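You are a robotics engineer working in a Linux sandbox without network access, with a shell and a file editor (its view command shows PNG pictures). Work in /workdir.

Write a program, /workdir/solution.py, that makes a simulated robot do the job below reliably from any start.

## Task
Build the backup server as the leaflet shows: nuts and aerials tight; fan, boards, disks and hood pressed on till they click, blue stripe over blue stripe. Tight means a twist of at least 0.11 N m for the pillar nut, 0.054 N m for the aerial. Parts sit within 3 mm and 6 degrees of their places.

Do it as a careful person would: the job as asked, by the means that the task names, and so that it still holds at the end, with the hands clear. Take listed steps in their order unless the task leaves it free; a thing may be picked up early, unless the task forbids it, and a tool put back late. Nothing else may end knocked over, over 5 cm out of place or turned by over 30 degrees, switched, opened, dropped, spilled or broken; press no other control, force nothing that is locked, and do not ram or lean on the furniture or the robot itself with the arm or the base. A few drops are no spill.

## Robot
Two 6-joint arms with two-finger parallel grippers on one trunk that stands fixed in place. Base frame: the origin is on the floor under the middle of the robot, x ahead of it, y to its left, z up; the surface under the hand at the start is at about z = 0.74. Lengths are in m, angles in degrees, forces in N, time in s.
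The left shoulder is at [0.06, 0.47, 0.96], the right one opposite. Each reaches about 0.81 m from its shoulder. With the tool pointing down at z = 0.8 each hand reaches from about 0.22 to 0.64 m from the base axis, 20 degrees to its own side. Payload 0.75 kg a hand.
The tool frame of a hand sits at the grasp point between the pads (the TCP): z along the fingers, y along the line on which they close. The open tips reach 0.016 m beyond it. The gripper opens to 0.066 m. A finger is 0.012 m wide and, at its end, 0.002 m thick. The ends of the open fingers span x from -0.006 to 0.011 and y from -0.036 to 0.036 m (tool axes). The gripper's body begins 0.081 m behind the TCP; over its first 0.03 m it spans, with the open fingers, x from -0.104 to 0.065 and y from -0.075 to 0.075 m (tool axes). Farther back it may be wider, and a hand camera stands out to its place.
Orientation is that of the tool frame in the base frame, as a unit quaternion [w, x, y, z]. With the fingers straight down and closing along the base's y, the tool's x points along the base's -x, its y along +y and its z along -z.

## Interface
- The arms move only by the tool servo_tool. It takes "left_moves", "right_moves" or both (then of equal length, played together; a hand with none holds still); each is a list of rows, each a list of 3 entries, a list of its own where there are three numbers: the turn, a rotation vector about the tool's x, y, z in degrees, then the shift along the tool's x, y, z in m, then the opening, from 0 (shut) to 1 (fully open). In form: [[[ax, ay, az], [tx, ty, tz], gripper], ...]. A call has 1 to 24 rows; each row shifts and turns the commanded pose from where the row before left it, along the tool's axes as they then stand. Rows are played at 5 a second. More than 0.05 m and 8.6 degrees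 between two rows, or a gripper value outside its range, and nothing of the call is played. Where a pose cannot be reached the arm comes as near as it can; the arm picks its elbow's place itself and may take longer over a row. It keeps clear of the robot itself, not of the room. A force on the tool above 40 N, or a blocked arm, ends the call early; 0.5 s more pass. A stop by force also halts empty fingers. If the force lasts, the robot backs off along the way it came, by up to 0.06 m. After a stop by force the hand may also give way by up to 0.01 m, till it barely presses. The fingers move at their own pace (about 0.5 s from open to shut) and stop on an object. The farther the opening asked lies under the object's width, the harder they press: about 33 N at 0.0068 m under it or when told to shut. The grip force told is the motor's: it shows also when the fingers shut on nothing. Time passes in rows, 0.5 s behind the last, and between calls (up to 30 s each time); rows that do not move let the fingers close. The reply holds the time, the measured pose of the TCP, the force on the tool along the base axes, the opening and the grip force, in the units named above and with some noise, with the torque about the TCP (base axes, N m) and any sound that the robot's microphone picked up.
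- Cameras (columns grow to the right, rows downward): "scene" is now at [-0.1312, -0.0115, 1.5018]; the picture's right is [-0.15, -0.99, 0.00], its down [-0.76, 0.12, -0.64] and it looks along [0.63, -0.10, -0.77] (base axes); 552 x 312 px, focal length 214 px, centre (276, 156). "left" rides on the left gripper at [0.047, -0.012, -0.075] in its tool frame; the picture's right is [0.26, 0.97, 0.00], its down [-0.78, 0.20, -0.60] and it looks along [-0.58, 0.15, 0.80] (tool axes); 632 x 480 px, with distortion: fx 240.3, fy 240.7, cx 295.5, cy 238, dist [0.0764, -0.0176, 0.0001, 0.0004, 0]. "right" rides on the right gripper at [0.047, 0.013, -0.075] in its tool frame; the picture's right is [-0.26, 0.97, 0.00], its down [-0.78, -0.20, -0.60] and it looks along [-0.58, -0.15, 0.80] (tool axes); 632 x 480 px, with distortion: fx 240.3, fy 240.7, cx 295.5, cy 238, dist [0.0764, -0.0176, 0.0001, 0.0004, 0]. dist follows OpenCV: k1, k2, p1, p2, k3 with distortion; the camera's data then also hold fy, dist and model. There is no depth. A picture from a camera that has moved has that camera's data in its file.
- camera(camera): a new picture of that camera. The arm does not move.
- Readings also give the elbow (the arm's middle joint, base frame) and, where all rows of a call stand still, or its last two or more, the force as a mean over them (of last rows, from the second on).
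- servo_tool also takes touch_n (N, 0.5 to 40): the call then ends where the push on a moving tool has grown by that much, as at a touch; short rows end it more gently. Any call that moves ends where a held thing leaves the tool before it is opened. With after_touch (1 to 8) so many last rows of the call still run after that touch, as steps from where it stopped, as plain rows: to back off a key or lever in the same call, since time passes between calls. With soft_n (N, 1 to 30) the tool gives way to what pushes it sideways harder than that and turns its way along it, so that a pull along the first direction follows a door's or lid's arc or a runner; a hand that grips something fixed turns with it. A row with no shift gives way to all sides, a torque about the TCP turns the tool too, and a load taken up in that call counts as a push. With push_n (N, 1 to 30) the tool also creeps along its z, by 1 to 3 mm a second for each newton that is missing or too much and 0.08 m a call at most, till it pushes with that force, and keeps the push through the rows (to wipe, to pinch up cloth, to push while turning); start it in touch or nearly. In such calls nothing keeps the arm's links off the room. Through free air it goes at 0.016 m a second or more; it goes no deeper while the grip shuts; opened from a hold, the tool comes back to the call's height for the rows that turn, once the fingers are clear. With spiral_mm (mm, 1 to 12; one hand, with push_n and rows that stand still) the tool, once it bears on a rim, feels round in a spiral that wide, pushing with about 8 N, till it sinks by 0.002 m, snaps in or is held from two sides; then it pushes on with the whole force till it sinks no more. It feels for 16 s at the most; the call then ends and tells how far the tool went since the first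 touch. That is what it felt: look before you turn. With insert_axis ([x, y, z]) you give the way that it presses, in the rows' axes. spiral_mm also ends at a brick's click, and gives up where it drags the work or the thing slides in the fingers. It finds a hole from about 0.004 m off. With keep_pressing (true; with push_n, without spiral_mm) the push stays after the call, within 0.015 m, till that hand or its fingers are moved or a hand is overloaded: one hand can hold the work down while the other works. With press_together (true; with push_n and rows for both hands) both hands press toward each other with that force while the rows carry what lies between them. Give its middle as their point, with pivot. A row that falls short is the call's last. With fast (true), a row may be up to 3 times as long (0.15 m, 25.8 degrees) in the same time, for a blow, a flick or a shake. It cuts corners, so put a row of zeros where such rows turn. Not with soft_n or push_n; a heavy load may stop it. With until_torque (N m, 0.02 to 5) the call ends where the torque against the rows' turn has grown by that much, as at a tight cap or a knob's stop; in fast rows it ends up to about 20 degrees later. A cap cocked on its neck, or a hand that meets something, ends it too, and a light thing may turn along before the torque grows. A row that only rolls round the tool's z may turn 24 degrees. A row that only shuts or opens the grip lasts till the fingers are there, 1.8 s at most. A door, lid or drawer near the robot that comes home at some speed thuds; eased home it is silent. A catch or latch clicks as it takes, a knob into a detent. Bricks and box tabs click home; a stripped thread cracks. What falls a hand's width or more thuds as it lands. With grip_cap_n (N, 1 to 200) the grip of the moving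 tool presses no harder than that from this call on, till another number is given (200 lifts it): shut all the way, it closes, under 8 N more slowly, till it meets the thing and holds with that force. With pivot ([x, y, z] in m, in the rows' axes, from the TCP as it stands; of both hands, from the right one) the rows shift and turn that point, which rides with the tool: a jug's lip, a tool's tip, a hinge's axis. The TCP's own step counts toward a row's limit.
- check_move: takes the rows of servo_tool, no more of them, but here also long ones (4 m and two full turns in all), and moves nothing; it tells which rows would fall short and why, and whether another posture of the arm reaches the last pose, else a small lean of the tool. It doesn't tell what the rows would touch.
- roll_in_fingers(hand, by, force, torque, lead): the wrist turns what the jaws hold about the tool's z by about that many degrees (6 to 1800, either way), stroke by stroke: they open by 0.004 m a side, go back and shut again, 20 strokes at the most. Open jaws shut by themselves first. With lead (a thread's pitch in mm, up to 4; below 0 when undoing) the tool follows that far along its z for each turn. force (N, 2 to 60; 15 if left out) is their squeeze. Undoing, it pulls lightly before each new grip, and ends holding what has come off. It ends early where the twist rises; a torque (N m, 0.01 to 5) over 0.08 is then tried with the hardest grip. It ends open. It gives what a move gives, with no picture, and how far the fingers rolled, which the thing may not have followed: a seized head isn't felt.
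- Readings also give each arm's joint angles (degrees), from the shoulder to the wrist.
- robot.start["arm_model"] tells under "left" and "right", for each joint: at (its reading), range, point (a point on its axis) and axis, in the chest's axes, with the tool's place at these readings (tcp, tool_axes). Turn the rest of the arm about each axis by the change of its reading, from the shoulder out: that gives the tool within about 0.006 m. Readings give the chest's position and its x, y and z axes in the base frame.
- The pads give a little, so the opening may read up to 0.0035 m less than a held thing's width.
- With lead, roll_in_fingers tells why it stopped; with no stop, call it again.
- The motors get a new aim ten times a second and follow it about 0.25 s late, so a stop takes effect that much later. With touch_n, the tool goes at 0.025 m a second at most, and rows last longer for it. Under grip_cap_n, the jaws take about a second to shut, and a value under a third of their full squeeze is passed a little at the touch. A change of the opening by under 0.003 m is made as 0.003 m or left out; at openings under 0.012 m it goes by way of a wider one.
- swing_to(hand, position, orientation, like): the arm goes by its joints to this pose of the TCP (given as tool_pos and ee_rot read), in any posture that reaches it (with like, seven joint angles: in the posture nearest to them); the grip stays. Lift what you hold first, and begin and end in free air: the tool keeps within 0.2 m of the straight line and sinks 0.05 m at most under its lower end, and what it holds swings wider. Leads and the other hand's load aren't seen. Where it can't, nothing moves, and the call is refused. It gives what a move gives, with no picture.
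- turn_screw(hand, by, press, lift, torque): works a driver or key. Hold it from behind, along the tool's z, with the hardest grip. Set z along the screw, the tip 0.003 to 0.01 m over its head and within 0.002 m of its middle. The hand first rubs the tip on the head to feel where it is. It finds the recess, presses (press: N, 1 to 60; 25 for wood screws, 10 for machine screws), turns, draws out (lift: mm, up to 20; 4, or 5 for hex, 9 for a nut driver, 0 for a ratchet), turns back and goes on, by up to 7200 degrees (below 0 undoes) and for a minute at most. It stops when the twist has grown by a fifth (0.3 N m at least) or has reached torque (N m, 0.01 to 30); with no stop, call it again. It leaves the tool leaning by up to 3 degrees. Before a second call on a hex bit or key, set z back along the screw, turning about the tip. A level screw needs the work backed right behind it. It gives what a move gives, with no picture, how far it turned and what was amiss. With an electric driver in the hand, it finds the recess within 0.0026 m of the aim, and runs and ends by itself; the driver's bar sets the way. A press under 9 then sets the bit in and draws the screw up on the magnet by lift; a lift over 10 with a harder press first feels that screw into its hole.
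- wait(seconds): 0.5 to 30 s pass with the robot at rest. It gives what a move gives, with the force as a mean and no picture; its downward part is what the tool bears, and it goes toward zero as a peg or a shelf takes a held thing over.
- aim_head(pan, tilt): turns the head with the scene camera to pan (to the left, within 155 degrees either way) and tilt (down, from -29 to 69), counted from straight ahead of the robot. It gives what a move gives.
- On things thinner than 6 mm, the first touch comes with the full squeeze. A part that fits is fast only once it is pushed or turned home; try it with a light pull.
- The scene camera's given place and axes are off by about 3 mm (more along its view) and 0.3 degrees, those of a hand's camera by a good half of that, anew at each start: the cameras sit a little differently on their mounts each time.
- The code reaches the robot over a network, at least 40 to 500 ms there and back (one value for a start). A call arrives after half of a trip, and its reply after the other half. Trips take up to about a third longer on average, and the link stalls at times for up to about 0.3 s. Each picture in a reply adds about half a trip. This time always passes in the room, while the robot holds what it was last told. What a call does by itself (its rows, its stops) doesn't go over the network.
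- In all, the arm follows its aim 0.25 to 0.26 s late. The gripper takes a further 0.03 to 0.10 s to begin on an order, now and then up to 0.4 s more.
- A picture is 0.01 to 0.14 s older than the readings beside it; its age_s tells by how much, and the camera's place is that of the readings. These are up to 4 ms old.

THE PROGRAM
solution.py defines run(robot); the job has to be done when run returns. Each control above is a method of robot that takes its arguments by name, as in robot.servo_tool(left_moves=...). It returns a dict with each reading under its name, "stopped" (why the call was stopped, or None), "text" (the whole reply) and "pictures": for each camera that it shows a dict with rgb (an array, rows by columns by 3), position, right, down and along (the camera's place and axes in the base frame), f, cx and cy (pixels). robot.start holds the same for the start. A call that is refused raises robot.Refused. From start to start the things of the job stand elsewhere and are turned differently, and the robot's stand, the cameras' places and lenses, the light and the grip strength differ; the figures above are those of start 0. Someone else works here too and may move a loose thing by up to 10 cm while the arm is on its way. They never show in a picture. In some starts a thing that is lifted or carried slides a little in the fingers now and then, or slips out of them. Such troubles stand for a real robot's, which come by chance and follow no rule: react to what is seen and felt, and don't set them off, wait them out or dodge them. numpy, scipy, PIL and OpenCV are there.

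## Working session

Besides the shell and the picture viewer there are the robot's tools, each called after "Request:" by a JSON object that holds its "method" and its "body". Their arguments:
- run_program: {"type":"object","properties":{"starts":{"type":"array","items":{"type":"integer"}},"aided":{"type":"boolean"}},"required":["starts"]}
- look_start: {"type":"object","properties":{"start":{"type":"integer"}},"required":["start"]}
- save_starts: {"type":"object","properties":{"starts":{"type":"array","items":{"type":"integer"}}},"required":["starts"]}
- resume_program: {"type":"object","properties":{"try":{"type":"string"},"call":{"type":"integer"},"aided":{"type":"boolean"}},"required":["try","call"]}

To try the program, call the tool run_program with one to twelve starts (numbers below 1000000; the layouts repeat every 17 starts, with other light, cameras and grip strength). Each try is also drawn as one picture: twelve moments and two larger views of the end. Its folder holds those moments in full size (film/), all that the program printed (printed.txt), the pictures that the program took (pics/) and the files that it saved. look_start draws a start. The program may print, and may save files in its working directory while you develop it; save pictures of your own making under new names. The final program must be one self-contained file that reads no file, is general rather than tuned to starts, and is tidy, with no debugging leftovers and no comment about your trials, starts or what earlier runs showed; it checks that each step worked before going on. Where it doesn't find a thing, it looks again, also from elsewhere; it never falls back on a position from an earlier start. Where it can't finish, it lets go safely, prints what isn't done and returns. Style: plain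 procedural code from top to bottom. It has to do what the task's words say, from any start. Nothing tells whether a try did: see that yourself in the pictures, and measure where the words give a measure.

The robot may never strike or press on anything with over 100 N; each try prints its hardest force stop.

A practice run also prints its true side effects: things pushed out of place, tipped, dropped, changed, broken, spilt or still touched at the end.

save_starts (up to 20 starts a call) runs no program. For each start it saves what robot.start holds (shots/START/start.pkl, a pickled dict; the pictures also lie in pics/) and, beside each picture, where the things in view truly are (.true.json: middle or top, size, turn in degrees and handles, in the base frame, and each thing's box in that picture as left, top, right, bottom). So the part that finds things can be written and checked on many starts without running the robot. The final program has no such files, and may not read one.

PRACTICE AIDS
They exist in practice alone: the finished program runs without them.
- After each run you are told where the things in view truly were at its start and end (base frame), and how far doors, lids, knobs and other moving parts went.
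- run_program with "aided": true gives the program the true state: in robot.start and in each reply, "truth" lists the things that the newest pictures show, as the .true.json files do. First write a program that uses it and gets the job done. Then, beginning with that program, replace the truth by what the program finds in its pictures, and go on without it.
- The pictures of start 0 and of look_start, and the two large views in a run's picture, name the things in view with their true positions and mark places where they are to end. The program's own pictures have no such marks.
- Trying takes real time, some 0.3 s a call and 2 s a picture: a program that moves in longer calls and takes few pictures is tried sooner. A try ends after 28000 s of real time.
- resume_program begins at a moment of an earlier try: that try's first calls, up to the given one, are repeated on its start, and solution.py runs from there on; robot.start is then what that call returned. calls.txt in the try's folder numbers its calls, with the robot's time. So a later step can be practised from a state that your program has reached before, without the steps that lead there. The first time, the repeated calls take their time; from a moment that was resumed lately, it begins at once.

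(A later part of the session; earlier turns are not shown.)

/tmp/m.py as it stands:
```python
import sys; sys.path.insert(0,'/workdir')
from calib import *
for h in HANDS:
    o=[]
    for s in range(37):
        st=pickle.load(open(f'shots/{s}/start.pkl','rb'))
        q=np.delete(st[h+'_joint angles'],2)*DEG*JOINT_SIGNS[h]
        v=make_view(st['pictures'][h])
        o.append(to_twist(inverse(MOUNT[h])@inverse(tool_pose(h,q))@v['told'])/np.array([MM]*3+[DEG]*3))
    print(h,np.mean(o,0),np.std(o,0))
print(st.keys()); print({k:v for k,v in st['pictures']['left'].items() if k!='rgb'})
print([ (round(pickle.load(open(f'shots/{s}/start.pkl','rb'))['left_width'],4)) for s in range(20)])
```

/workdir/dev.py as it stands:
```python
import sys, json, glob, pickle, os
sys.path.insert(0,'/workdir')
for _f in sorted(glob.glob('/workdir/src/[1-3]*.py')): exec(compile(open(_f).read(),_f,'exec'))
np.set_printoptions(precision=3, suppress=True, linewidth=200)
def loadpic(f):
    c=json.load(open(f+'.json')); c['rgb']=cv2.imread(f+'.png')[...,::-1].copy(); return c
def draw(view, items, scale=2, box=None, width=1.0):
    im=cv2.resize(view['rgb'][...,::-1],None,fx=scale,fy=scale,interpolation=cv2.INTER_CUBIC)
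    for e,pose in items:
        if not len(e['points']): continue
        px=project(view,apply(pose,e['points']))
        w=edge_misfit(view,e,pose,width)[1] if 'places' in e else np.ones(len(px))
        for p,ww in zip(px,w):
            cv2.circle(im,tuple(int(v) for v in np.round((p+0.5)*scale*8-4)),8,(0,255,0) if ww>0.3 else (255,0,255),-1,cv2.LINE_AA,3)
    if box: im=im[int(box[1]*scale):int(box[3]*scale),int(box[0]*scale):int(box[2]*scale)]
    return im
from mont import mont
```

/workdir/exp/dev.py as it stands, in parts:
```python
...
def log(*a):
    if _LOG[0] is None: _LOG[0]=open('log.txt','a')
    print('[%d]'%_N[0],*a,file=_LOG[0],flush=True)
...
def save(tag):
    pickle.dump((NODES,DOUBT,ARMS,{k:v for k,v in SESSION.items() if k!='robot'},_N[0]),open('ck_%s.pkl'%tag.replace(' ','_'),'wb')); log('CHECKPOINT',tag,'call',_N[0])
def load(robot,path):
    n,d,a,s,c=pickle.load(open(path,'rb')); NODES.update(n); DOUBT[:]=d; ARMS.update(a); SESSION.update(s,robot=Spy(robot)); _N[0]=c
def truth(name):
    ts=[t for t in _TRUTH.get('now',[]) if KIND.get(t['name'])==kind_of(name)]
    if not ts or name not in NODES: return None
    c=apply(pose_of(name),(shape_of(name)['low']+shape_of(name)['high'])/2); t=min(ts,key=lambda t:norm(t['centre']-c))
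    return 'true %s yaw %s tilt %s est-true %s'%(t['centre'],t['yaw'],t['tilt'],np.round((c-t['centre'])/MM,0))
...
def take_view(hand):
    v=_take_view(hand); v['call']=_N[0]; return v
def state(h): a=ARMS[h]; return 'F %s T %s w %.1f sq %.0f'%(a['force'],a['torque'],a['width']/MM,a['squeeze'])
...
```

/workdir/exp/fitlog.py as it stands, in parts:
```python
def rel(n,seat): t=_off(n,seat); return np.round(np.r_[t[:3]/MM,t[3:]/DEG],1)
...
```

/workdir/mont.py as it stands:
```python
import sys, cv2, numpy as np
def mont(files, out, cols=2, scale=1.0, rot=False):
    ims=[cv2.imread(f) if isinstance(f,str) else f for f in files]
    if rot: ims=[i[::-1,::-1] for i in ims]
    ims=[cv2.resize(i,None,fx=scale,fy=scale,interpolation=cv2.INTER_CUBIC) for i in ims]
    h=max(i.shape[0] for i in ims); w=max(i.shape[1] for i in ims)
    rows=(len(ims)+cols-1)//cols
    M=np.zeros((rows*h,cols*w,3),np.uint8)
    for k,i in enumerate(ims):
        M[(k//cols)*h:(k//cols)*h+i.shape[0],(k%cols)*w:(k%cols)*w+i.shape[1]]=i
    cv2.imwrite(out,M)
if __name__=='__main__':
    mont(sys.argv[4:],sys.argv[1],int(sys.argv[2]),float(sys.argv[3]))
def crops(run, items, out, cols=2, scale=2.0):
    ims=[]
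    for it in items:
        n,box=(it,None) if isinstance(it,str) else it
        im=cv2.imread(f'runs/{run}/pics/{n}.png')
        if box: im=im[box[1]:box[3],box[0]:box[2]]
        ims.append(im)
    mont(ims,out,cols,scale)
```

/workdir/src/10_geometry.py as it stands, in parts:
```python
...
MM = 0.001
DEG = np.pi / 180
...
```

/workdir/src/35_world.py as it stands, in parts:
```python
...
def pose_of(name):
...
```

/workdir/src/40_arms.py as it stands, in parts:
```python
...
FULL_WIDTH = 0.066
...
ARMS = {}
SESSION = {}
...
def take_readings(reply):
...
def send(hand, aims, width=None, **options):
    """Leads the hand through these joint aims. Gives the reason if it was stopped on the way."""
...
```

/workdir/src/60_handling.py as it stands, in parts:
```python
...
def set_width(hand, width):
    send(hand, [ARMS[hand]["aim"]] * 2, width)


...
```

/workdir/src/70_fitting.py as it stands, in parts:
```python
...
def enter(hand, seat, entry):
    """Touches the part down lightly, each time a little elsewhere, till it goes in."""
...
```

```bash
cd /workdir; cat exp/dev.py exp/fitlog.py exp/e_fit.py exp/e_nut.py; cat build.py m.py ed.py full.py
```

```text
# ---- development harness (not part of the final program)
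import pickle, time, os
_LOG=[None]; _N=[0]; _TRUTH={}
KIND={'server case':'case','server hood':'hood','slotted holder':'card holder','peg holder':'peg holder','cooling fan':'fan','pillar nut':'nut','heat sink':'heat sink','processor':'processor','aerial':'aerial','hard disk':'disk','memory module':'memory','wireless card':'wireless card'}
np.set_printoptions(precision=2,suppress=True,linewidth=200)
def log(*a):
    if _LOG[0] is None: _LOG[0]=open('log.txt','a')
    print('[%d]'%_N[0],*a,file=_LOG[0],flush=True)
def say(*a): log(*a); print(*a)
def tw(T): t=to_twist(T); return np.round(np.r_[t[:3]/MM,t[3:]/DEG],1)
class Spy:
    def __init__(s,r): s.r=r; s.start=r.start; s.Refused=r.Refused
    def __getattr__(s,k):
        def f(**kw):
            _N[0]+=1; rep=getattr(s.r,k)(**kw)
            if rep.get('truth') is not None and rep.get('pictures'): _TRUTH['now']=rep['truth']
            lines=[l for l in rep.get('text','').replace('. ','.\n').split('\n') if any(w in l.lower() for w in ('click','snap','thud','crack','sound','heard','left the','slid','slip'))]
            if rep.get('stopped') or lines: log('   <%s>'%k,rep.get('stopped'),lines)
            return rep
        return f
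def save(tag):
    pickle.dump((NODES,DOUBT,ARMS,{k:v for k,v in SESSION.items() if k!='robot'},_N[0]),open('ck_%s.pkl'%tag.replace(' ','_'),'wb')); log('CHECKPOINT',tag,'call',_N[0])
def load(robot,path):
    n,d,a,s,c=pickle.load(open(path,'rb')); NODES.update(n); DOUBT[:]=d; ARMS.update(a); SESSION.update(s,robot=Spy(robot)); _N[0]=c
def truth(name):
    ts=[t for t in _TRUTH.get('now',[]) if KIND.get(t['name'])==kind_of(name)]
    if not ts or name not in NODES: return None
    c=apply(pose_of(name),(shape_of(name)['low']+shape_of(name)['high'])/2); t=min(ts,key=lambda t:norm(t['centre']-c))
    return 'true %s yaw %s tilt %s est-true %s'%(t['centre'],t['yaw'],t['tilt'],np.round((c-t['centre'])/MM,0))
_notice=notice; _take_view=take_view; _fit_thing=fit_thing; _LAST={}
def fit_thing(view,name,*a,**k):
    _LAST['fit']=f=_fit_thing(view,name,*a,**k); return f
def notice(view,name,*a,**k):
    r=_notice(view,name,*a,**k); f=_LAST['fit']
    if view.get('call')==_N[0] and not SESSION.get('quiet'):
        log('   see',name,r,f and 'share %.2f n %d surprise %.1f %s'%(f['share'],len(f['edges']['points']),f['surprise'],np.round(np.r_[f['twist'][:3]/MM,f['twist'][3:]/DEG],1)))
        if f:
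            im=view.setdefault('drawn',cv2.resize(view['rgb'][...,::-1],None,fx=2,fy=2,interpolation=cv2.INTER_CUBIC)); e=f['edges']
            for p,w in zip(project(view,apply(f['pose'],e['points'])),edge_misfit(view,e,f['pose'],1.0)[1]):
                cv2.circle(im,tuple(int(v) for v in np.round((p+0.5)*16-4)),8,(0,255,0) if w>0.3 else (255,0,255),-1,cv2.LINE_AA,3)
            cv2.imwrite('see_%04d.jpg'%_N[0],im)
    return r
def take_view(hand):
    v=_take_view(hand); v['call']=_N[0]; return v
def state(h): a=ARMS[h]; return 'F %s T %s w %.1f sq %.0f'%(a['force'],a['torque'],a['width']/MM,a['squeeze'])
def _wrap(fname,after=None):
    f=globals()[fname]
    def g(*a,**k):
        d=lambda x: x if isinstance(x,str) else ('lean %s w %.0f'%(x['lean'],x['width']/MM) if isinstance(x,dict) else (np.round(np.r_[x[:3,3]/MM,heading(x)/DEG,np.arccos(np.clip(x[2,2],-1,1))/DEG]).astype(int) if getattr(x,'shape',0)==(4,4) else (x if np.isscalar(x) else '.')))
        log(fname,*[d(x) for x in a]); t=time.time(); r=f(*a,**k)
        if after: log('  ',fname,'done %.0fs'%(time.time()-t),after(*a))
        return r
    globals()[fname]=g
_wrap('pick',lambda h,n,*a:(state(h),tw(NODES[n]['pose']@ARMS[h]['grip']['pose'])))
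_wrap('put',lambda h,*a:state(h)); _wrap('let_go',lambda h,*a:state(h)); _wrap('plan_case_path',lambda *a:''); _wrap('next_hop',lambda *a:'')
def closeups(name,count,hands=HANDS,box=((-0.08,-0.06,0.02),(0.08,0.06,0.02)),dist=(0.11,0.17),seed=0,lean=50):
    rng=np.random.default_rng(seed); out=[]
    for h in hands:
        park(other(h)); set_width(h,0.066); Q=[]
        for _ in range(20000):
            if len(Q)>=count: break
            aim=apply(pose_of(name),rng.uniform(*box)); R=turn(Z,rng.uniform(-3.14,3.14))@turn(Y,rng.uniform(0,lean)*DEG)@turn(Z,rng.uniform(-3.14,3.14))@DOWN
            T=frame(R,aim)@shift(z=-rng.uniform(*dist))@spin(X,-25*DEG)@inverse(MOUNTS[h]); q=readings_for(h,T)
            if joint_room(q)>5*DEG and clearance(T[None],hand_balls(0.066),[h])[0]>0.012 and T[2,2]<-0.6: Q.append(q)
        for q in sorted(Q,key=lambda q:q[5]):
            try: travel(h,q)
            except Trouble as e: log(e); continue
            v=take_view(h); look_at_fingers(v); notice(v,name)
            out.append(({k:v[k] for k in v if k!='drawn'},pose_of(h+' camera'),{n:pose_of(n) for n in THINGS if n in NODES},between(h+' camera',h)))
    pickle.dump(out,open('close_%s.pkl'%name.replace(' ','_'),'wb'))
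def rel(n,seat): t=_off(n,seat); return np.round(np.r_[t[:3]/MM,t[3:]/DEG],1)
_off=off_seat
def off_seat(n,seat): log('   off',rel(n,seat),state(NODES[n]['parent']) if held_by_any(n) else ''); return _off(n,seat)
def down(h,n,seat,f,z=0):
    r=glide(h,over(h,seat,z),3,downward(h,f)); log(' push',f,rel(n,seat),state(h),r or '')
def rel(n,seat): t=_off(n,seat); return np.round(np.r_[t[:3]/MM,t[3:]/DEG],1)
_off=off_seat
def off_seat(n,seat): log('   off',rel(n,seat),state(NODES[n]['parent']) if held_by_any(n) else ''); return _off(n,seat)
def down(h,n,seat,f,z=0):
    r=glide(h,over(h,seat,z),3,downward(h,f)); log(' push',f,rel(n,seat),state(h),r or '')
def run(robot):
    load(robot,'/workdir/runs/025_start11/ck_done_heat_sink.pkl')
    for n in ('wireless card','memory 1','memory 2','disk 1','disk 2'):
        h=fetch(n,fitting_costs(n)); save('held '+n); e=ENTRIES[kind_of(n)]*MM
        seat=choose_seat(h,n); line_up(h,seat,e+3*MM,0.8*MM); log(n,'lined',rel(n,seat),state(h)); save('lined '+n)
        enter(h,seat,e)
        for f in ((2,5) if n=='heat sink' else (2,6,10,14,18,22,26)):
            down(h,n,seat,f,max(_off(n,seat)[2]-4*MM,0) if f>2 else 0)
            if 'click' in SESSION['text']: break
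        glide(h,ARMS[h]['joints'],1); look(h,'case'); log(' seen',rel(n,seat),truth(n))
        let_go(h,'case'); rise(h,0.03); loosen(n,spread(1,1)); look(h,'case',n); say(n,' left',rel(n,seat),truth(n)); save('done '+n)
def run(robot):
    load(robot,'/workdir/runs/025_start11/ck_done_heat_sink.pkl'); n='nut 1'
    h=fetch(n,fitting_costs(n)); save('held '+n); e=ENTRIES[kind_of(n)]*MM
    seat=choose_seat(h,n); line_up(h,seat,e+3*MM,0.8*MM); log(n,'lined',rel(n,seat),state(h),truth(n)); SESSION['seat']=seat; save('lined '+n)
    for i in range(3):
        glide(h,over(h,seat,e+3*MM),3); glide(h,over(h,seat,e-3*MM),5,downward(h,2)); off_seat(n,seat); look(h,'case'); log(rel(n,seat),truth(n))
    save('touch')
import sys,glob
parts=[open(f).read() for f in sorted(glob.glob('/workdir/src/*.py'))]
for f in sys.argv[1:]: parts.append('\n\n'+open(f).read())
open('/workdir/solution.py','w').write(''.join(parts))
compile(''.join(parts),'solution.py','exec')
import sys,cv2,glob
from mont import mont
# usage: m.py run cols scale n[:x0,y0,x1,y1] ...   (n = call number; prefix r for raw picture)
run,cols,sc=sys.argv[1],int(sys.argv[2]),float(sys.argv[3]); ims=[]; box=None
run=glob.glob('runs/'+run+'*')[0]
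def raw(n):
    P=sorted(glob.glob(run+'/pics/*.png'),key=lambda f:int(f.split('/')[-1].split('_')[0])); C=[int(l.split()[0].strip(':.')) for l in open(run+'/calls.txt') if 'camera' in l]
    return P[len(P)-len(C)+C.index(n)]
for a in sys.argv[4:]:
    n,*b=a.split(':')
    if b: box=[int(v) for v in b[0].split(',')] if b[0] else None
    if n[0]=='r':
        im=cv2.resize(cv2.imread(raw(int(n[1:]))),None,fx=2,fy=2,interpolation=cv2.INTER_CUBIC)
    else: im=cv2.imread(run+'/see_%04d.jpg'%int(n))
    if box: im=im[2*box[1]:2*box[3],2*box[0]:2*box[2]]
    im=cv2.resize(im,None,fx=sc/2,fy=sc/2,interpolation=cv2.INTER_AREA if sc<2 else cv2.INTER_CUBIC); cv2.putText(im,n,(5,20),0,0.6,(0,255,255),2); ims.append(im)
mont(ims,'v/a.png',cols)
def edit(p,*pairs):
    import glob
    p=glob.glob('/workdir/src/'+p+'*')[0] if not p.startswith('/') else p
    s=open(p).read()
    for o,n in pairs:
        assert o in s,o
        s=s.replace(o,n)
    open(p,'w').write(s)
def cut(p,a,b,new):
    import glob
    p=glob.glob('/workdir/src/'+p+'*')[0] if not p.startswith('/') else p
    s=open(p).read(); i=s.index(a); j=s.index(b,i) if b else len(s)
    open(p,'w').write(s[:i]+new+s[j:])
from dev import *
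for _f in sorted(glob.glob('/workdir/src/[4-9]*.py')): exec(compile(open(_f).read(),_f,'exec'))
from plot import panel
```

View /workdir/start0/pics/000_scene.png

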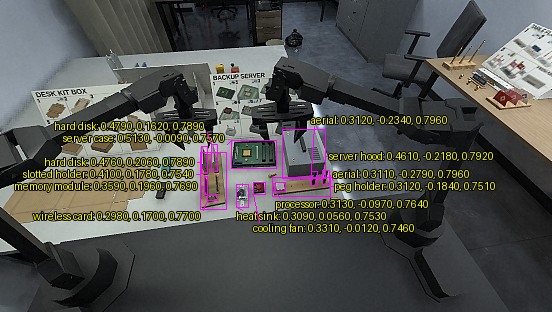

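```bash
cd /workdir; tail -40 runs/028_start11/log.txt; tail -15 runs/028_start11/calls.txt; ls runs/028_start11; ls start0 start0/*
```

```text
[207]    see nut 1 True share 0.71 n 58 surprise 1.1 [-1.   0.1  0.6  0.2 -0.1 -0. ]
[213]    see nut 1 True share 0.68 n 63 surprise 0.7 [-0.2  0.3 -0.1  0.1 -0.3 -0.1]
[219]    pick done 50s ('F [ 0.6 -3.6  3.8] T [ 0.16  0.01 -0.01] w 14.4 sq 33', array([-0.3,  0. , -0.6, -0. , -0.2,  0. ]))
[221]    see nut 1 True share 0.62 n 48 surprise 0.8 [ 0.3 -0.2 -0.2 -0.1 -0.9 -0. ]
[221] put left [536 366 740 -75   0]
[225]    see nut 1 True share 0.52 n 40 surprise 0.4 [ 0.1  0.   0.   0.1 -0.3 -0. ]
[229] let_go left .
[230]    let_go done 2s F [ 2.6  0.7 -4.7] T [-0.01  0.1  -0.06] w 24.4 sq 0
[232]    see nut 1 True share 0.56 n 68 surprise 1.8 [-2.2  0.   0.8  0.3 -0.1  0. ]
[232]    put done 37s F [ 4.2  0.1 -4. ] T [ 0.05 -0.07  0.05] w 24.4 sq 0
[232] next_hop nut 1 . .
[232]    next_hop done 0s 
[232] pick left nut 1 [535 369 740 -75   0] lean 0 w 15
[238]    see nut 1 True share 0.53 n 44 surprise 1.5 [ 2.3  0.7 -0.1  0.3 -0.3 -0.1]
[241]    see nut 1 True share 0.50 n 56 surprise 1.1 [ 0.4  0.4  0.1  0.1 -0.1  0. ]
[244]    pick done 30s ('F [-4.3  1.3  1.3] T [-0.04 -0.01 -0.02] w 14.4 sq 33', array([ 0.3, -0. , -0.1,  0. , -0.1,  0. ]))
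[246]    see nut 1 True share 0.50 n 34 surprise 1.5 [-0.4 -0.1  0.2 -0.1 -1.3 -0. ]
[246] CHECKPOINT held nut 1 call 246
[250]    see nut 1 False share 0.27 n 32 surprise 1.0 [ 0.1  0.   0.6 -0.   0.4  0. ]
[250]    see nut 1 False share 0.39 n 31 surprise 0.5 [-1.5  0.   1.3  0.1  3.4  0. ]
[250]    see case True share 0.64 n 1050 surprise 1.1 [-0.6 -1.  -0.5  0.   0.2  0. ]
[252]    see nut 1 True share 0.42 n 33 surprise 1.1 [-0.2 -0.   0.6 -0.1  0.6  0. ]
[252]    see case True share 0.66 n 971 surprise 0.4 [0.  0.  0.1 0.1 0.  0. ]
[259]    see nut 1 True share 0.46 n 34 surprise 0.7 [ 0.2  0.1  0.3  0.  -0.  -0. ]
[259]    see case True share 0.68 n 915 surprise 1.0 [ 0.1  0.1 -0.2 -0.   0.   0. ]
[261] nut 1 lined [-0.4 -0.2 10.4  0.   0.   0. ] F [ 3.2 -5.1 -1.8] T [ 0.08 -0.03 -0.02] w 14.4 sq 33 true [0.372, 0.078, 0.793] yaw 103.0 tilt 1 est-true [ 3. -1.  0.]
[261] CHECKPOINT lined nut 1 call 261
[263]    off [ 0.8  1.3  6.6  0.3 -0.2  0.1] F [ 1.8 -2.1 10. ] T [0.16 0.06 0.01] w 14.4 sq 33
[264]    see nut 1 True share 0.49 n 34 surprise 0.4 [ 0.1 -0.   0.2 -0.1  0.1  0. ]
[264]    see case True share 0.71 n 904 surprise 0.9 [-0.1 -0.   0.   0.   0.   0. ]
[264] [ 1.   1.7  6.6  0.2 -0.   0.1] true [0.373, 0.077, 0.79] yaw 103.0 tilt 1 est-true [ 3. -2. -1.]
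[266]    off [-0.7 -0.9  4.  -0.2 -0.   0.4] F [-0.9 -1.   8.7] T [ 0.14  0.12 -0.08] w 14.4 sq 33
[267]    see nut 1 True share 0.46 n 34 surprise 0.9 [ 0.3  0.   0.2  0.1 -0.4 -0. ]
[267]    see case True share 0.69 n 898 surprise 1.9 [ 0.2 -0.2 -0.1 -0.  -0.   0.1]
[267] [-0.5 -0.3  3.9 -0.2 -0.3  0.3] true [0.372, 0.08, 0.787] yaw 104.0 tilt 0 est-true [ 3. -3. -0.]
[269]    off [ 0.9  1.1  7.1  0.3 -0.2  0.1] F [ 0.7 -1.8 12. ] T [ 0.15  0.11 -0.05] w 14.4 sq 34
[270]    see nut 1 True share 0.46 n 36 surprise 0.8 [ 0.3  0.   0.2  0.1 -0.3 -0. ]
[270]    see case True share 0.63 n 898 surprise 3.0 [ 0.4 -0.2  0.2 -0.1 -0.1  0.1]
[270] [ 1.1  2.2  7.   0.4 -0.4 -0.1] true [0.373, 0.078, 0.79] yaw 104.0 tilt 1 est-true [ 3. -3. -0.]
[270] CHECKPOINT touch call 270
256 524.0 s servo_tool
257 525.6 s servo_tool
258 527.1 s servo_tool
259 527.5 s camera
260 529.4 s servo_tool
261 531.0 s servo_tool
262 532.7 s servo_tool
263 535.4 s servo_tool
264 535.8 s camera
265 537.9 s servo_tool
266 540.6 s servo_tool
267 541.0 s camera
268 543.1 s servo_tool
269 545.9 s servo_tool
270 546.3 s camera
calls.txt
ck_held_nut_1.pkl
ck_lined_nut_1.pkl
ck_touch.pkl
film
film.png
log.txt
pics
printed.txt
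see_0207.jpg
see_0213.jpg
see_0221.jpg
see_0225.jpg
see_0232.jpg
see_0238.jpg
see_0241.jpg
see_0246.jpg
see_0250.jpg
see_0252.jpg
see_0259.jpg
see_0264.jpg
see_0267.jpg
see_0270.jpg
solution.py
start0:
pics

start0/pics:
000_left.json
000_left.png
000_right.json
000_right.png
000_scene.json
000_scene.png
```

```bash
cd /workdir; cat > exp/e_nut2.py <<'E'
def run(robot):
    load(robot,'/workdir/runs/028_start11/ck_touch.pkl'); n='nut 1'; h='left'; seat=SESSION['seat']
    enter(h,seat,7*MM); save('entered'); log('j',ARMS[h]['joints']/DEG, 'aim',ARMS[h]['aim']/DEG)
    R=SESSION['robot']
    for k in range(4):
        r=take_readings(R.roll_in_fingers(hand=h,by=720,force=15,torque=0.17,lead=0.7))
        log(r['text']); log(rel(n,seat),state(h),'j',ARMS[h]['joints']/DEG); v=take_view(h); log(truth(n),[t for t in _TRUTH['now'] if 'nut' in t['name']])
E
python3 build.py exp/dev.py exp/fitlog.py exp/e_nut2.py
```

```text
(no output)
```

Request:
{"method": "resume_program", "body": {"try": "028_start11", "call": 270, "aided": true}}

```text
start 11: the program ran to its end; ended at 693 s after 11 calls; force stops 0; side effects: none; picture: runs/029_start11/film.png
truly, at the start (base frame, m): server case middle [0.526, 0.024, 0.757], turned -92.0 degrees; processor middle [0.3, -0.076, 0.764], turned -87.0 degrees; heat sink middle [0.3, 0.107, 0.753], turned -88.0 degrees; pillar nut middle [0.272, 0.22, 0.747], turned 148.0 degrees; pillar nut middle [0.237, 0.202, 0.747], turned -156.0 degrees; cooling fan middle [0.311, -0.007, 0.746], turned -86.0 degrees; memory module middle [0.401, 0.262, 0.769], turned -79.0 degrees; memory module middle [0.41, 0.219, 0.769], turned -79.0 degrees; wireless card middle [0.344, 0.228, 0.77], turned -79.0 degrees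; hard disk middle [0.516, 0.285, 0.789], turned -79.0 degrees; hard disk middle [0.525, 0.241, 0.789], turned -79.0 degrees; server hood middle [0.48, -0.185, 0.792], turned -1.0 degrees; aerial middle [0.308, -0.213, 0.796], turned -87.0 degrees; aerial middle [0.31, -0.258, 0.796], turned -87.0 degrees; slotted holder middle [0.454, 0.25, 0.754], turned -79.0 degrees; peg holder middle [0.305, -0.163, 0.751], turned -87.0 degrees
truly, at the end (base frame, m): server case middle [0.331, 0.051, 0.757], turned 175.0 degrees; heat sink middle [0.363, 0.049, 0.775], turned -5.0 degrees; cooling fan middle [0.425, 0.356, 0.746], turned -165.0 degrees; memory module middle [0.401, 0.262, 0.769], turned -79.0 degrees; memory module middle [0.41, 0.219, 0.769], turned -79.0 degrees; hard disk middle [0.516, 0.285, 0.789], turned -79.0 degrees; server hood middle [0.48, -0.185, 0.792], turned -1.0 degrees; aerial middle [0.308, -0.213, 0.796], turned -87.0 degrees; aerial middle [0.31, -0.258, 0.796], turned -87.0 degrees; slotted holder middle [0.454, 0.25, 0.754], turned -79.0 degrees; peg holder middle [0.305, -0.163, 0.751], turned -87.0 degrees; leaflet middle [0.723, 0.006, 0.873], turned -89.0 degrees; webcam middle [0.375, 0.425, 0.749], turned -6.0 degrees; usb hub middle [0.505, 0.43, 0.748], turned 5.0 degrees
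truly, parts that move: brown pizza box inner wall turns from 90 (shut) to 0 (open) degrees: -0 at the start, -0 to -0 on the way, -0 at the end; brown pizza box left front ear turns from 90 (shut) to 0 (open) degrees: -0 at the start, -0 to -0 on the way, -0 at the end; brown pizza box front wall turns from 90 (shut) to 0 (open) degrees: -0 at the start, -0 to -0 on the way, -0 at the end; brown pizza box right side turns from 90 (shut) to 0 (open) degrees: -0 at the start, -0 to -0 on the way, -0 at the end; brown pizza box left side turns from 90 (shut) to 0 (open) degrees: -0 at the start, -0 to -0 on the way, -0 at the end
```

```bash
cd /workdir; cat runs/029_start11/log.txt; tail -12 runs/029_start11/calls.txt
```

```text
[271]    off [ 1.1  1.3  7.1  0.5 -0.2  0. ] F [ 1.7 -2.4  9.3] T [ 0.1   0.07 -0.05] w 14.4 sq 33
[273]    off [-0.7 -0.9  4.1 -0.1 -0.1  0.4] F [-0.3 -1.6  6.3] T [0.08 0.   0.04] w 14.4 sq 33
[273] CHECKPOINT entered call 273
[273] j [ -52.68   40.72   77.69    4.31   63.08 -118.9 ] aim [ -52.47   40.38   77.6     4.24   63.09 -118.51]
[274] clock: 620.1
left_tool_pos: [0.3735, 0.0776, 0.8093]
left_ee_rot: [-0.018, 0.836, 0.547, 0.032]
left_wrist_force: [2.2, -1.9, 0.5]
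left_mean force: [1.52, -1.6, 0.56]
left_wrist_torque: [0.02, 0.08, 0.04]
left_width: 0.0659
left_grasp_force: 0.1
left_joint angles: [52.9, 41.1, 0.0, 76.3, -4.2, 64.4, -58.9]
left_elbow: [0.206, 0.277, 1.1469]
right_tool_pos: [0.2763, -0.4707, 1.0405]
right_ee_rot: [0.002, 0.004, 1.0, -0.001]
right_wrist_force: [0.3, 0.2, 0.4]
right_mean force: [-0.06, -0.05, 0.12]
right_wrist_torque: [-0.02, 0.0, 0.01]
right_width: 0.0485
right_grasp_force: 0.0
right_joint angles: [-0.2, -27.1, 0.0, 119.8, -0.1, 87.2, 0.2]
right_elbow: [-0.0242, -0.4703, 1.2539]
chest position: [-0.0, 0.0, 0.9598]
chest axes: [[1.0, 0.0, 0.0], [0.0, 1.0, 0.0], [0.0, 0.0, 1.0]]
head pan, tilt: [22.0, 50.4]
fingers rolled: 720.0
strokes: 7
[274] [   0.6   -0.4    6.7   -3.5   -0.4 -177.4] F [ 2.2 -1.9  0.5] T [0.02 0.08 0.04] w 65.9 sq 0 j [-52.89  41.12  76.33   4.2   64.41  58.9 ]
[275] true [0.371, 0.08, 0.786] yaw 113.0 tilt 0 est-true [ 4. -4.  3.] [{'name': 'pillar nut', 'centre': [0.371, 0.08, 0.786], 'size': [0.016, 0.016, 0.034], 'yaw': 113.0, 'tilt': 0, 'foot_top_z': [0.769, 0.803]}]
[276]    <roll_in_fingers> the grip shut on nothing []
[276] clock: 685.9
left_tool_pos: [0.374, 0.0769, 0.8047]
left_ee_rot: [-0.042, 0.904, -0.425, 0.003]
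left_wrist_force: [-2.2, 2.0, 0.7]
left_mean force: [-1.7, 1.72, 0.69]
left_wrist_torque: [0.0, -0.03, 0.03]
left_width: 0.0
left_grasp_force: 25.7
left_joint angles: [53.1, 41.9, 0.0, 76.0, -4.9, 64.2, -175.1]
left_elbow: [0.2072, 0.274, 1.144]
right_tool_pos: [0.2763, -0.4707, 1.0405]
right_ee_rot: [0.002, 0.004, 1.0, -0.001]
right_wrist_force: [0.0, 0.0, -0.4]
right_mean force: [0.24, 0.06, 0.07]
right_wrist_torque: [-0.04, 0.04, -0.01]
right_width: 0.0485
right_grasp_force: 0.1
right_joint angles: [-0.2, -27.1, 0.0, 119.8, -0.1, 87.2, 0.2]
right_elbow: [-0.0242, -0.4703, 1.2539]
chest position: [-0.0, 0.0, 0.9598]
chest axes: [[1.0, 0.0, 0.0], [0.0, 1.0, 0.0], [0.0, 0.0, 1.0]]
head pan, tilt: [22.0, 50.4]
fingers rolled: 229.0
strokes: 3
stopped: the grip shut on nothing
[276] [ 1.2  0.9  1.9  1.4  0.7 65.8] F [-2.2  2.   0.7] T [ 0.   -0.03  0.03] w 0.0 sq 26 j [-53.13  41.84  75.99   4.89  64.22 175.1 ]
[277] None []
[278]    <roll_in_fingers> the jaws are shut, and hold nothing []
[278] clock: 688.9
left_tool_pos: [0.3741, 0.077, 0.8045]
left_ee_rot: [-0.042, 0.904, -0.425, 0.003]
left_wrist_force: [-1.3, 1.3, 1.6]
left_mean force: [-1.53, 1.69, 0.51]
left_wrist_torque: [-0.02, -0.06, 0.01]
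left_width: 0.0
left_grasp_force: 25.7
left_joint angles: [53.1, 41.9, 0.0, 76.0, -4.9, 64.2, -175.2]
left_elbow: [0.2072, 0.274, 1.144]
right_tool_pos: [0.2763, -0.4707, 1.0405]
right_ee_rot: [0.002, 0.004, 1.0, -0.001]
right_wrist_force: [-0.3, -1.2, -0.5]
right_mean force: [0.17, 0.1, -0.08]
right_wrist_torque: [0.0, 0.01, 0.02]
right_width: 0.0485
right_grasp_force: 0.1
right_joint angles: [-0.2, -27.1, 0.0, 119.8, -0.1, 87.2, 0.2]
right_elbow: [-0.0242, -0.4703, 1.2539]
chest position: [-0.0, 0.0, 0.9598]
chest axes: [[1.0, 0.0, 0.0], [0.0, 1.0, 0.0], [0.0, 0.0, 1.0]]
head pan, tilt: [22.0, 50.4]
fingers rolled: 0.0
strokes: 0
stopped: the jaws are shut, and hold nothing
[278] [ 1.1  0.9  1.8  1.4  0.7 65.7] F [-1.3  1.3  1.6] T [-0.02 -0.06  0.01] w 0.0 sq 26 j [-53.11  41.86  75.99   4.9   64.21 175.2 ]
[279] None []
[280]    <roll_in_fingers> the jaws are shut, and hold nothing []
[280] clock: 691.9
left_tool_pos: [0.3741, 0.0771, 0.8043]
left_ee_rot: [-0.042, 0.904, -0.425, 0.003]
left_wrist_force: [-2.3, 1.9, 1.6]
left_mean force: [-1.43, 1.4, 0.62]
left_wrist_torque: [-0.04, -0.05, 0.01]
left_width: 0.0
left_grasp_force: 26.5
left_joint angles: [53.1, 41.9, 0.0, 75.9, -4.8, 64.2, -175.2]
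left_elbow: [0.2072, 0.274, 1.1429]
right_tool_pos: [0.2763, -0.4707, 1.0405]
right_ee_rot: [0.002, 0.004, 1.0, -0.001]
right_wrist_force: [0.3, 0.6, -0.3]
right_mean force: [-0.11, 0.23, 0.18]
right_wrist_torque: [0.01, 0.0, 0.01]
right_width: 0.0485
right_grasp_force: 0.1
right_joint angles: [-0.2, -27.1, 0.0, 119.8, -0.1, 87.2, 0.2]
right_elbow: [-0.0242, -0.4703, 1.2539]
chest position: [-0.0, 0.0, 0.9598]
chest axes: [[1.0, 0.0, 0.0], [0.0, 1.0, 0.0], [0.0, 0.0, 1.0]]
head pan, tilt: [22.0, 50.4]
fingers rolled: 0.0
strokes: 0
stopped: the jaws are shut, and hold nothing
[280] [ 1.1  0.9  1.6  1.3  0.7 65.8] F [-2.3  1.9  1.6] T [-0.04 -0.05  0.01] w 0.0 sq 26 j [-53.08  41.9   75.95   4.81  64.24 175.2 ]
[281] None []
270 546.3 s camera
271 549.3 s servo_tool
272 551.0 s servo_tool
273 553.7 s servo_tool
274 620.1 s roll_in_fingers
275 620.5 s camera
276 685.9 s roll_in_fingers
277 686.3 s camera
278 688.9 s roll_in_fingers
279 689.3 s camera
280 691.9 s roll_in_fingers
281 692.3 s camera
```

```bash
cd /workdir; python3 m.py 029 2 1 r275 r277
```

```text
(no output)
```

View /workdir/v/a.png

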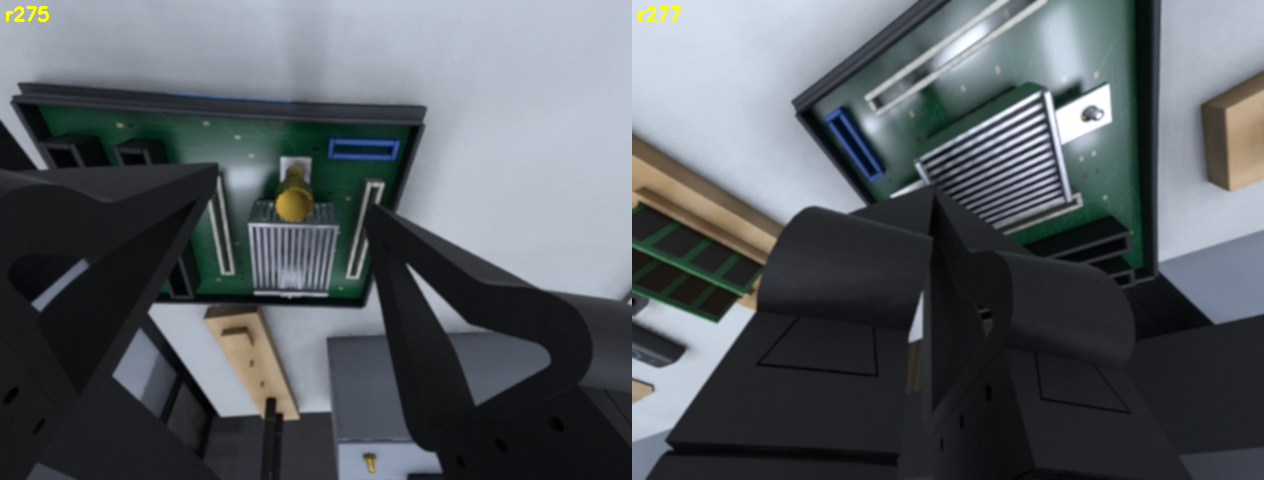

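```bash
cd /workdir; cat > exp/e_nut2.py <<'E'
def roll(h,to,width=None,step=23,**o):
    arm=ARMS[h]; d=(to-arm['aim'][5])/DEG; k=int(abs(d)/step)+1
    if width is not None: arm['opening']=width/FULL_WIDTH
    r=take_readings(SESSION['robot'].servo_tool(**{h+'_moves':[[[0,0,d/k],[0,0,0],arm['opening']]]*k+[[[0,0,0],[0,0,0],arm['opening']]]*2},**o))
    arm['aim']=arm['joints'].copy() if r['stopped'] else np.r_[arm['aim'][:5],to]
    return r
def nutt():
    return [(t['centre'],t['yaw'],t['tilt']) for t in _TRUTH['now'] if 'nut' in t['name']]
def run(robot):
    load(robot,'/workdir/runs/029_start11/ck_entered.pkl'); n='nut 1'; h='left'; seat=SESSION['seat']; a=ARMS[h]
    send(h,[a['aim']]*2,0.0,grip_cap_n=10)
    for k in range(9):
        for to in (0,150):
            roll(h,to*DEG); take_view(h); log('fwd',rel(n,seat),state(h),'lag',(a['aim']-a['joints'])/DEG,nutt())
        save('stroke%d'%k)
        set_width(h,0.024); roll(h,-150*DEG); log('  back',rel(n,seat),state(h),'lag',(a['aim']-a['joints'])/DEG)
        send(h,[a['aim']]*6,0.0); log('  shut',rel(n,seat),state(h))
E
python3 build.py exp/dev.py exp/fitlog.py exp/e_nut2.py
```

```text
(no output)
```

Request:
{"method": "resume_program", "body": {"try": "029_start11", "call": 273, "aided": true}}

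```text
start 11: the program ran to its end; ended at 692 s after 64 calls; force stops 0; side effects: server nut0 is still touched; picture: runs/030_start11/film.png
truly, at the start (base frame, m): server case middle [0.526, 0.024, 0.757], turned -92.0 degrees; processor middle [0.3, -0.076, 0.764], turned -87.0 degrees; heat sink middle [0.3, 0.107, 0.753], turned -88.0 degrees; pillar nut middle [0.272, 0.22, 0.747], turned 148.0 degrees; pillar nut middle [0.237, 0.202, 0.747], turned -156.0 degrees; cooling fan middle [0.311, -0.007, 0.746], turned -86.0 degrees; memory module middle [0.401, 0.262, 0.769], turned -79.0 degrees; memory module middle [0.41, 0.219, 0.769], turned -79.0 degrees; wireless card middle [0.344, 0.228, 0.77], turned -79.0 degrees; hard disk middle [0.516, 0.285, 0.789], turned -79.0 degrees; hard disk middle [0.525, 0.241, 0.789], turned -79.0 degrees; server hood middle [0.48, -0.185, 0.792], turned -1.0 degrees; aerial middle [0.308, -0.213, 0.796], turned -87.0 degrees; aerial middle [0.31, -0.258, 0.796], turned -87.0 degrees; slotted holder middle [0.454, 0.25, 0.754], turned -79.0 degrees; peg holder middle [0.305, -0.163, 0.751], turned -87.0 degrees
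truly, at the end (base frame, m): server case middle [0.331, 0.046, 0.757], turned 173.0 degrees; heat sink middle [0.365, 0.041, 0.775], turned -7.0 degrees; pillar nut middle [0.369, 0.085, 0.783], turned 94.0 degrees; cooling fan middle [0.425, 0.356, 0.746], turned -165.0 degrees; memory module middle [0.401, 0.262, 0.769], turned -79.0 degrees; memory module middle [0.41, 0.219, 0.769], turned -79.0 degrees; wireless card middle [0.344, 0.228, 0.77], turned -79.0 degrees; hard disk middle [0.516, 0.285, 0.789], turned -79.0 degrees; server hood middle [0.48, -0.185, 0.792], turned -1.0 degrees; aerial middle [0.308, -0.213, 0.796], turned -87.0 degrees; aerial middle [0.31, -0.258, 0.796], turned -87.0 degrees; slotted holder middle [0.454, 0.25, 0.754], turned -79.0 degrees; peg holder middle [0.305, -0.163, 0.751], turned -87.0 degrees; webcam middle [0.375, 0.425, 0.749], turned -6.0 degrees; leaflet middle [0.723, 0.006, 0.873], turned -89.0 degrees; usb hub middle [0.505, 0.43, 0.748], turned 5.0 degrees
truly, parts that move: brown pizza box inner wall turns from 90 (shut) to 0 (open) degrees: -0 at the start, -0 to -0 on the way, -0 at the end
```

```bash
cd /workdir; cat runs/030_start11/log.txt; tail -12 runs/030_start11/calls.txt
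```

```text
[276] fwd [  -0.9   -1.1    3.4   -2.     0.1 -117.4] F [-0.3 -0.3  4.8] T [-0.13 -0.05  0.08] w 14.8 sq 12 lag [ 0.22 -0.46  0.04  0.07  0.18  0.89] [([0.371, 0.08, 0.787], -12.0, 0)]
[278] fwd [-1.4 -0.9  2.8  1.6 -0.1 92.4] F [-0.4  0.7  6.1] T [-0.12  0.06  0.14] w 15.2 sq 12 lag [ 0.23 -0.51  0.01  0.01  0.03  0.74] [([0.371, 0.08, 0.787], -162.0, 0)]
[278] CHECKPOINT stroke0 call 278
[280]   back [-3.4 -4.3 -0.9  0.1  0.4 31.4] F [-1.4  1.8  0.8] T [-0.01 -0.07 -0.03] w 24.1 sq 0 lag [ 0.19 -0.64 -0.58 -0.07  0.11 -0.3 ]
[281]   shut [-4.3 -3.5 -1.1  0.2  0.5 31.8] F [-1.3  2.2  1.7] T [-0.01 -0.1  -0.1 ] w 15.2 sq 9
[283] fwd [  -3.2   -2.9   -1.5   -2.5   -0.2 -117.6] F [-0.2  0.5  0.8] T [-0.05 -0.11  0.07] w 15.2 sq 9 lag [ 0.14 -0.83 -0.33 -0.05  0.4   0.61] [([0.369, 0.085, 0.786], 50.0, 0)]
[285] fwd [-4.6 -7.8 -2.4  1.2  1.6 92.2] F [-2.5  2.1  4.2] T [0.04 0.05 0.09] w 15.2 sq 8 lag [ 0.28 -0.86 -0.49 -0.04 -0.72  0.6 ] [([0.369, 0.084, 0.786], -100.0, 0)]
[285] CHECKPOINT stroke1 call 285
[287]   back [-3.8 -4.4 -2.2  0.1  0.5 31.9] F [-1.5  2.9 -0.1] T [-0.03  0.04 -0.02] w 24.1 sq 0 lag [ 0.19 -0.76 -0.61 -0.17  0.2   0.3 ]
[288]   shut [-3.7 -4.9 -2.3 -0.1  0.4 32. ] F [-0.3 -0.3  2.8] T [ 0.07  0.11 -0.02] w 14.8 sq 9
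[290] fwd [  -4.8   -5.9   -3.1   -3.3   -0.6 -117.7] F [-2.6  3.1  1.4] T [-0.01 -0.04  0.06] w 15.2 sq 9 lag [ 0.12 -0.9  -0.55 -0.01 -0.02  0.5 ] [([0.369, 0.084, 0.786], 112.0, 0)]
[292] fwd [-4.4 -3.9 -2.9  1.5  0.8 92.6] F [-1.6  1.8 -0.4] T [-0.01  0.    0.1 ] w 15.2 sq 9 lag [ 0.14 -0.96 -0.38 -0.14  0.04  0.96] [([0.369, 0.084, 0.786], -36.0, 0)]
[292] CHECKPOINT stroke2 call 292
[294]   back [-3.8 -4.3 -2.8  0.   0.4 31.7] F [-1.   1.   0.6] T [-0.01 -0.08 -0.06] w 24.1 sq 0 lag [ 0.13 -0.83 -0.61 -0.06  0.28  0.  ]
[295]   shut [-3.2 -4.9 -2.8 -0.   0.5 31.9] F [-2.1  3.2  0.4] T [-0.11 -0.06 -0.02] w 15.2 sq 8
[297] fwd [  -5.3   -6.3   -3.1   -3.5   -0.7 -117.7] F [-2.4  3.1  0.8] T [ 0.05 -0.07  0.06] w 15.2 sq 8 lag [ 0.11 -0.95 -0.46 -0.07 -0.26  0.55] [([0.369, 0.084, 0.785], 176.0, 0)]
[299] fwd [-4.6 -3.6 -3.5  1.5  0.8 92.4] F [-0.5 -1.   0.3] T [ 0.02 -0.07  0.09] w 15.2 sq 9 lag [ 0.1  -1.04 -0.35 -0.12  0.11  0.72] [([0.369, 0.084, 0.785], 27.0, 0)]
[299] CHECKPOINT stroke3 call 299
[301]   back [-4.8 -5.5 -3.1 -0.2  0.7 31.8] F [-2.2  1.4 -0.2] T [ 0.02 -0.04 -0.04] w 24.1 sq 0 lag [ 0.13 -0.87 -0.61 -0.16 -0.04  0.1 ]
[302]   shut [-3.9 -5.3 -3.2 -0.1  0.6 32. ] F [ 1.8 -1.4  2.4] T [0.06 0.09 0.01] w 14.8 sq 10
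[304] fwd [  -4.8   -5.9   -3.7   -3.4   -0.6 -117.8] F [-2.9  2.9 -0.6] T [-0.02 -0.11  0.04] w 14.8 sq 10 lag [ 0.16 -1.01 -0.48 -0.1  -0.03  0.53] [([0.369, 0.084, 0.785], -122.0, 0)]
[306] fwd [-4.8 -4.  -3.5  1.6  1.  92.4] F [-0.8  0.9  0.2] T [-0.11 -0.03  0.1 ] w 14.8 sq 10 lag [ 0.16 -1.05 -0.35 -0.27 -0.    0.81] [([0.369, 0.084, 0.784], 90.0, 0)]
[306] CHECKPOINT stroke4 call 306
[308]   back [-4.1 -4.7 -3.4  0.1  0.6 31.8] F [1.2 1.  0.1] T [-0.05 -0.04 -0.08] w 24.1 sq 0 lag [ 0.18 -0.87 -0.67 -0.18  0.3   0.2 ]
[309]   shut [-3.6 -4.6 -3.7  0.1  0.5 32. ] F [-2.6  2.2  0.3] T [-0.12 -0.04  0.03] w 15.2 sq 9
[311] fwd [  -5.4   -6.2   -4.    -3.6   -0.6 -117.6] F [-4.   4.5 -0.7] T [-0.05 -0.06  0.05] w 15.2 sq 8 lag [ 0.14 -1.08 -0.41 -0.18 -0.22  0.72] [([0.369, 0.085, 0.784], -58.0, 0)]
[313] fwd [-4.9 -4.2 -4.2  1.5  1.1 92.6] F [-2.3  1.2 -1.1] T [-0.08  0.01  0.07] w 15.2 sq 8 lag [ 0.13 -1.15 -0.32 -0.21 -0.02  0.97] [([0.369, 0.085, 0.784], 153.0, 0)]
[313] CHECKPOINT stroke5 call 313
[315]   back [-4.3 -4.8 -4.2 -0.   0.6 31.9] F [ 0.9 -1.2  0.2] T [ 0.02  0.09 -0.05] w 24.1 sq 0 lag [ 0.15 -0.99 -0.61 -0.15  0.27  0.2 ]
[316]   shut [-3.5 -4.6 -4.6  0.1  0.5 32. ] F [ 2.1 -4.1  2.4] T [0.04 0.05 0.  ] w 14.8 sq 10
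[318] fwd [  -5.5   -7.2   -4.7   -3.7   -0.8 -117.4] F [-3.   3.2 -0.1] T [-0.1  -0.02  0.08] w 14.8 sq 10 lag [ 0.16 -1.09 -0.57 -0.12 -0.2   0.85] [([0.369, 0.085, 0.784], 6.0, 0)]
[320] fwd [-5.5 -4.6 -4.9  1.5  1.1 92.7] F [ 1.  -1.6  0.8] T [-0.01  0.05  0.13] w 15.2 sq 10 lag [ 0.09 -1.14 -0.49 -0.2   0.09  1.02] [([0.369, 0.086, 0.783], -142.0, 0)]
[320] CHECKPOINT stroke6 call 320
[322]   back [-5.4 -5.9 -4.2 -0.3  0.8 31.6] F [-2.9  3.  -0.4] T [-0.04 -0.05 -0.09] w 24.1 sq 0 lag [ 0.11 -0.97 -0.68 -0.17 -0.01 -0.1 ]
[323]   shut [-4.8 -6.1 -4.3 -0.3  0.8 31.9] F [-1.3  1.2  0.7] T [-0.06 -0.02  0.  ] w 15.2 sq 9
[325] fwd [  -5.    -5.5   -5.    -3.3   -0.6 -117.1] F [-1.5  1.9 -0.1] T [-0.11  0.    0.09] w 15.2 sq 9 lag [ 0.09 -1.15 -0.5  -0.04  0.18  1.11] [([0.369, 0.086, 0.783], 98.0, 0)]
[327] fwd [-5.6 -4.2 -4.7  1.4  1.  92.6] F [-0.6  1.4 -0.3] T [-0.09 -0.08  0.12] w 15.2 sq 9 lag [ 0.01 -1.14 -0.46 -0.11  0.12  0.84] [([0.369, 0.086, 0.783], 95.0, 0)]
[327] CHECKPOINT stroke7 call 327
[329]   back [-4.9 -5.1 -4.3 -0.3  0.6 31.7] F [-2.1  2.9  0.1] T [-0.04 -0.02 -0.06] w 24.1 sq 0 lag [ 0.03 -1.01 -0.59  0.04  0.1  -0.2 ]
[330]   shut [-4.3 -5.8 -4.3 -0.3  0.7 31.9] F [-1.   2.3  0. ] T [-0.04 -0.02 -0.1 ] w 14.8 sq 9
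[332] fwd [  -5.    -5.3   -4.7   -3.2   -0.6 -117.2] F [-1.9  1.7  0.2] T [-0.17 -0.03  0.15] w 14.8 sq 10 lag [ 0.07 -1.11 -0.49 -0.03  0.18  0.98] [([0.369, 0.086, 0.783], 94.0, 0)]
[334] fwd [-5.4 -4.4 -4.7  1.4  1.1 92.6] F [-1.9  2.2  0.2] T [-0.03 -0.02  0.11] w 15.2 sq 11 lag [ 0.07 -1.2  -0.32 -0.14 -0.06  0.87] [([0.369, 0.085, 0.783], 94.0, 0)]
[334] CHECKPOINT stroke8 call 334
[336]   back [-4.7 -4.2 -5.2  0.1  0.5 31.7] F [ 1.9 -3.3 -0.9] T [ 0.07  0.03 -0.09] w 24.1 sq 0 lag [ 0.09 -1.   -0.81 -0.17  0.68  0.  ]
[337]   shut [-5.3 -6.1 -5.1 -0.2  0.8 32.1] F [ 0.1  0.7 -0.3] T [ 0.    0.05 -0.03] w 15.2 sq 8
326 667.1 s servo_tool
327 667.5 s camera
328 669.3 s servo_tool
329 673.4 s servo_tool
330 676.1 s servo_tool
331 678.8 s servo_tool
332 679.2 s camera
333 682.1 s servo_tool
334 682.6 s camera
335 684.3 s servo_tool
336 688.4 s servo_tool
337 691.3 s servo_tool
```

```bash
cd /workdir; python3 - <<'E'
s=open('exp/e_nut2.py').read(); s=s[:s.index('def run(')]
open('exp/rollx.py','w').write(s)
E
cat > exp/e_nut3.py <<'E'
def tq(h,k=4):
    a=ARMS[h]; o=[]
    for _ in range(k):
        o.append((a['torque']@pose_of(h)[:3,2],(a['aim']-a['joints'])[5]/DEG,a['squeeze'])); send(h,[a['aim']])
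    return np.array(o).T
def run(robot):
    load(robot,'/workdir/runs/030_start11/ck_stroke8.pkl'); n='nut 1'; h='left'; a=ARMS[h]
    set_width(h,0.024); roll(h,-150*DEG); roll(h,-120*DEG); log('free',*tq(h))
    for cap in (6,10,14,18,24,30,200):
        send(h,[a['aim']]*6,0.0,grip_cap_n=cap)
        for k in range(2):
            roll(h,a['aim'][5]+20*DEG,step=5); t=tq(h); take_view(h); log(cap,*t,nutt())
E
python3 build.py exp/dev.py exp/fitlog.py exp/rollx.py exp/e_nut3.py
```

```text
(no output)
```

Request:
{"method": "resume_program", "body": {"try": "030_start11", "call": 334, "aided": true}}

```text
start 11: the program ran to its end; ended at 814 s after 98 calls; force stops 0; side effects: server nut0 is still touched; picture: runs/031_start11/film.png
truly, at the start (base frame, m): server case middle [0.526, 0.024, 0.757], turned -92.0 degrees; processor middle [0.3, -0.076, 0.764], turned -87.0 degrees; heat sink middle [0.3, 0.107, 0.753], turned -88.0 degrees; pillar nut middle [0.272, 0.22, 0.747], turned 148.0 degrees; pillar nut middle [0.237, 0.202, 0.747], turned -156.0 degrees; cooling fan middle [0.311, -0.007, 0.746], turned -86.0 degrees; memory module middle [0.401, 0.262, 0.769], turned -79.0 degrees; memory module middle [0.41, 0.219, 0.769], turned -79.0 degrees; wireless card middle [0.344, 0.228, 0.77], turned -79.0 degrees; hard disk middle [0.516, 0.285, 0.789], turned -79.0 degrees; hard disk middle [0.525, 0.241, 0.789], turned -79.0 degrees; server hood middle [0.48, -0.185, 0.792], turned -1.0 degrees; aerial middle [0.308, -0.213, 0.796], turned -87.0 degrees; aerial middle [0.31, -0.258, 0.796], turned -87.0 degrees; slotted holder middle [0.454, 0.25, 0.754], turned -79.0 degrees; peg holder middle [0.305, -0.163, 0.751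], turned -87.0 degrees
truly, at the end (base frame, m): server case middle [0.33, 0.047, 0.757], turned 174.0 degrees; heat sink middle [0.364, 0.043, 0.775], turned -6.0 degrees; pillar nut middle [0.367, 0.088, 0.783], turned 78.0 degrees; cooling fan middle [0.425, 0.356, 0.746], turned -165.0 degrees; memory module middle [0.401, 0.262, 0.769], turned -79.0 degrees; memory module middle [0.41, 0.219, 0.769], turned -79.0 degrees; hard disk middle [0.516, 0.285, 0.789], turned -79.0 degrees; server hood middle [0.48, -0.185, 0.792], turned -1.0 degrees; aerial middle [0.308, -0.213, 0.796], turned -87.0 degrees; aerial middle [0.31, -0.258, 0.796], turned -87.0 degrees; slotted holder middle [0.454, 0.25, 0.754], turned -79.0 degrees; peg holder middle [0.305, -0.163, 0.751], turned -87.0 degrees; webcam middle [0.375, 0.425, 0.749], turned -6.0 degrees; leaflet middle [0.723, 0.006, 0.873], turned -89.0 degrees; usb hub middle [0.505, 0.43, 0.748], turned 5.0 degrees; brown pizza box inner wall middle [0.435, 0.524, 0.741], turned to -0.0 degrees (shut 90.0, open 0.0)
truly, parts that move: brown pizza box inner wall turns from 90 (shut) to 0 (open) degrees: -0 at the start, -0 to -0 on the way, -0 at the end
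```

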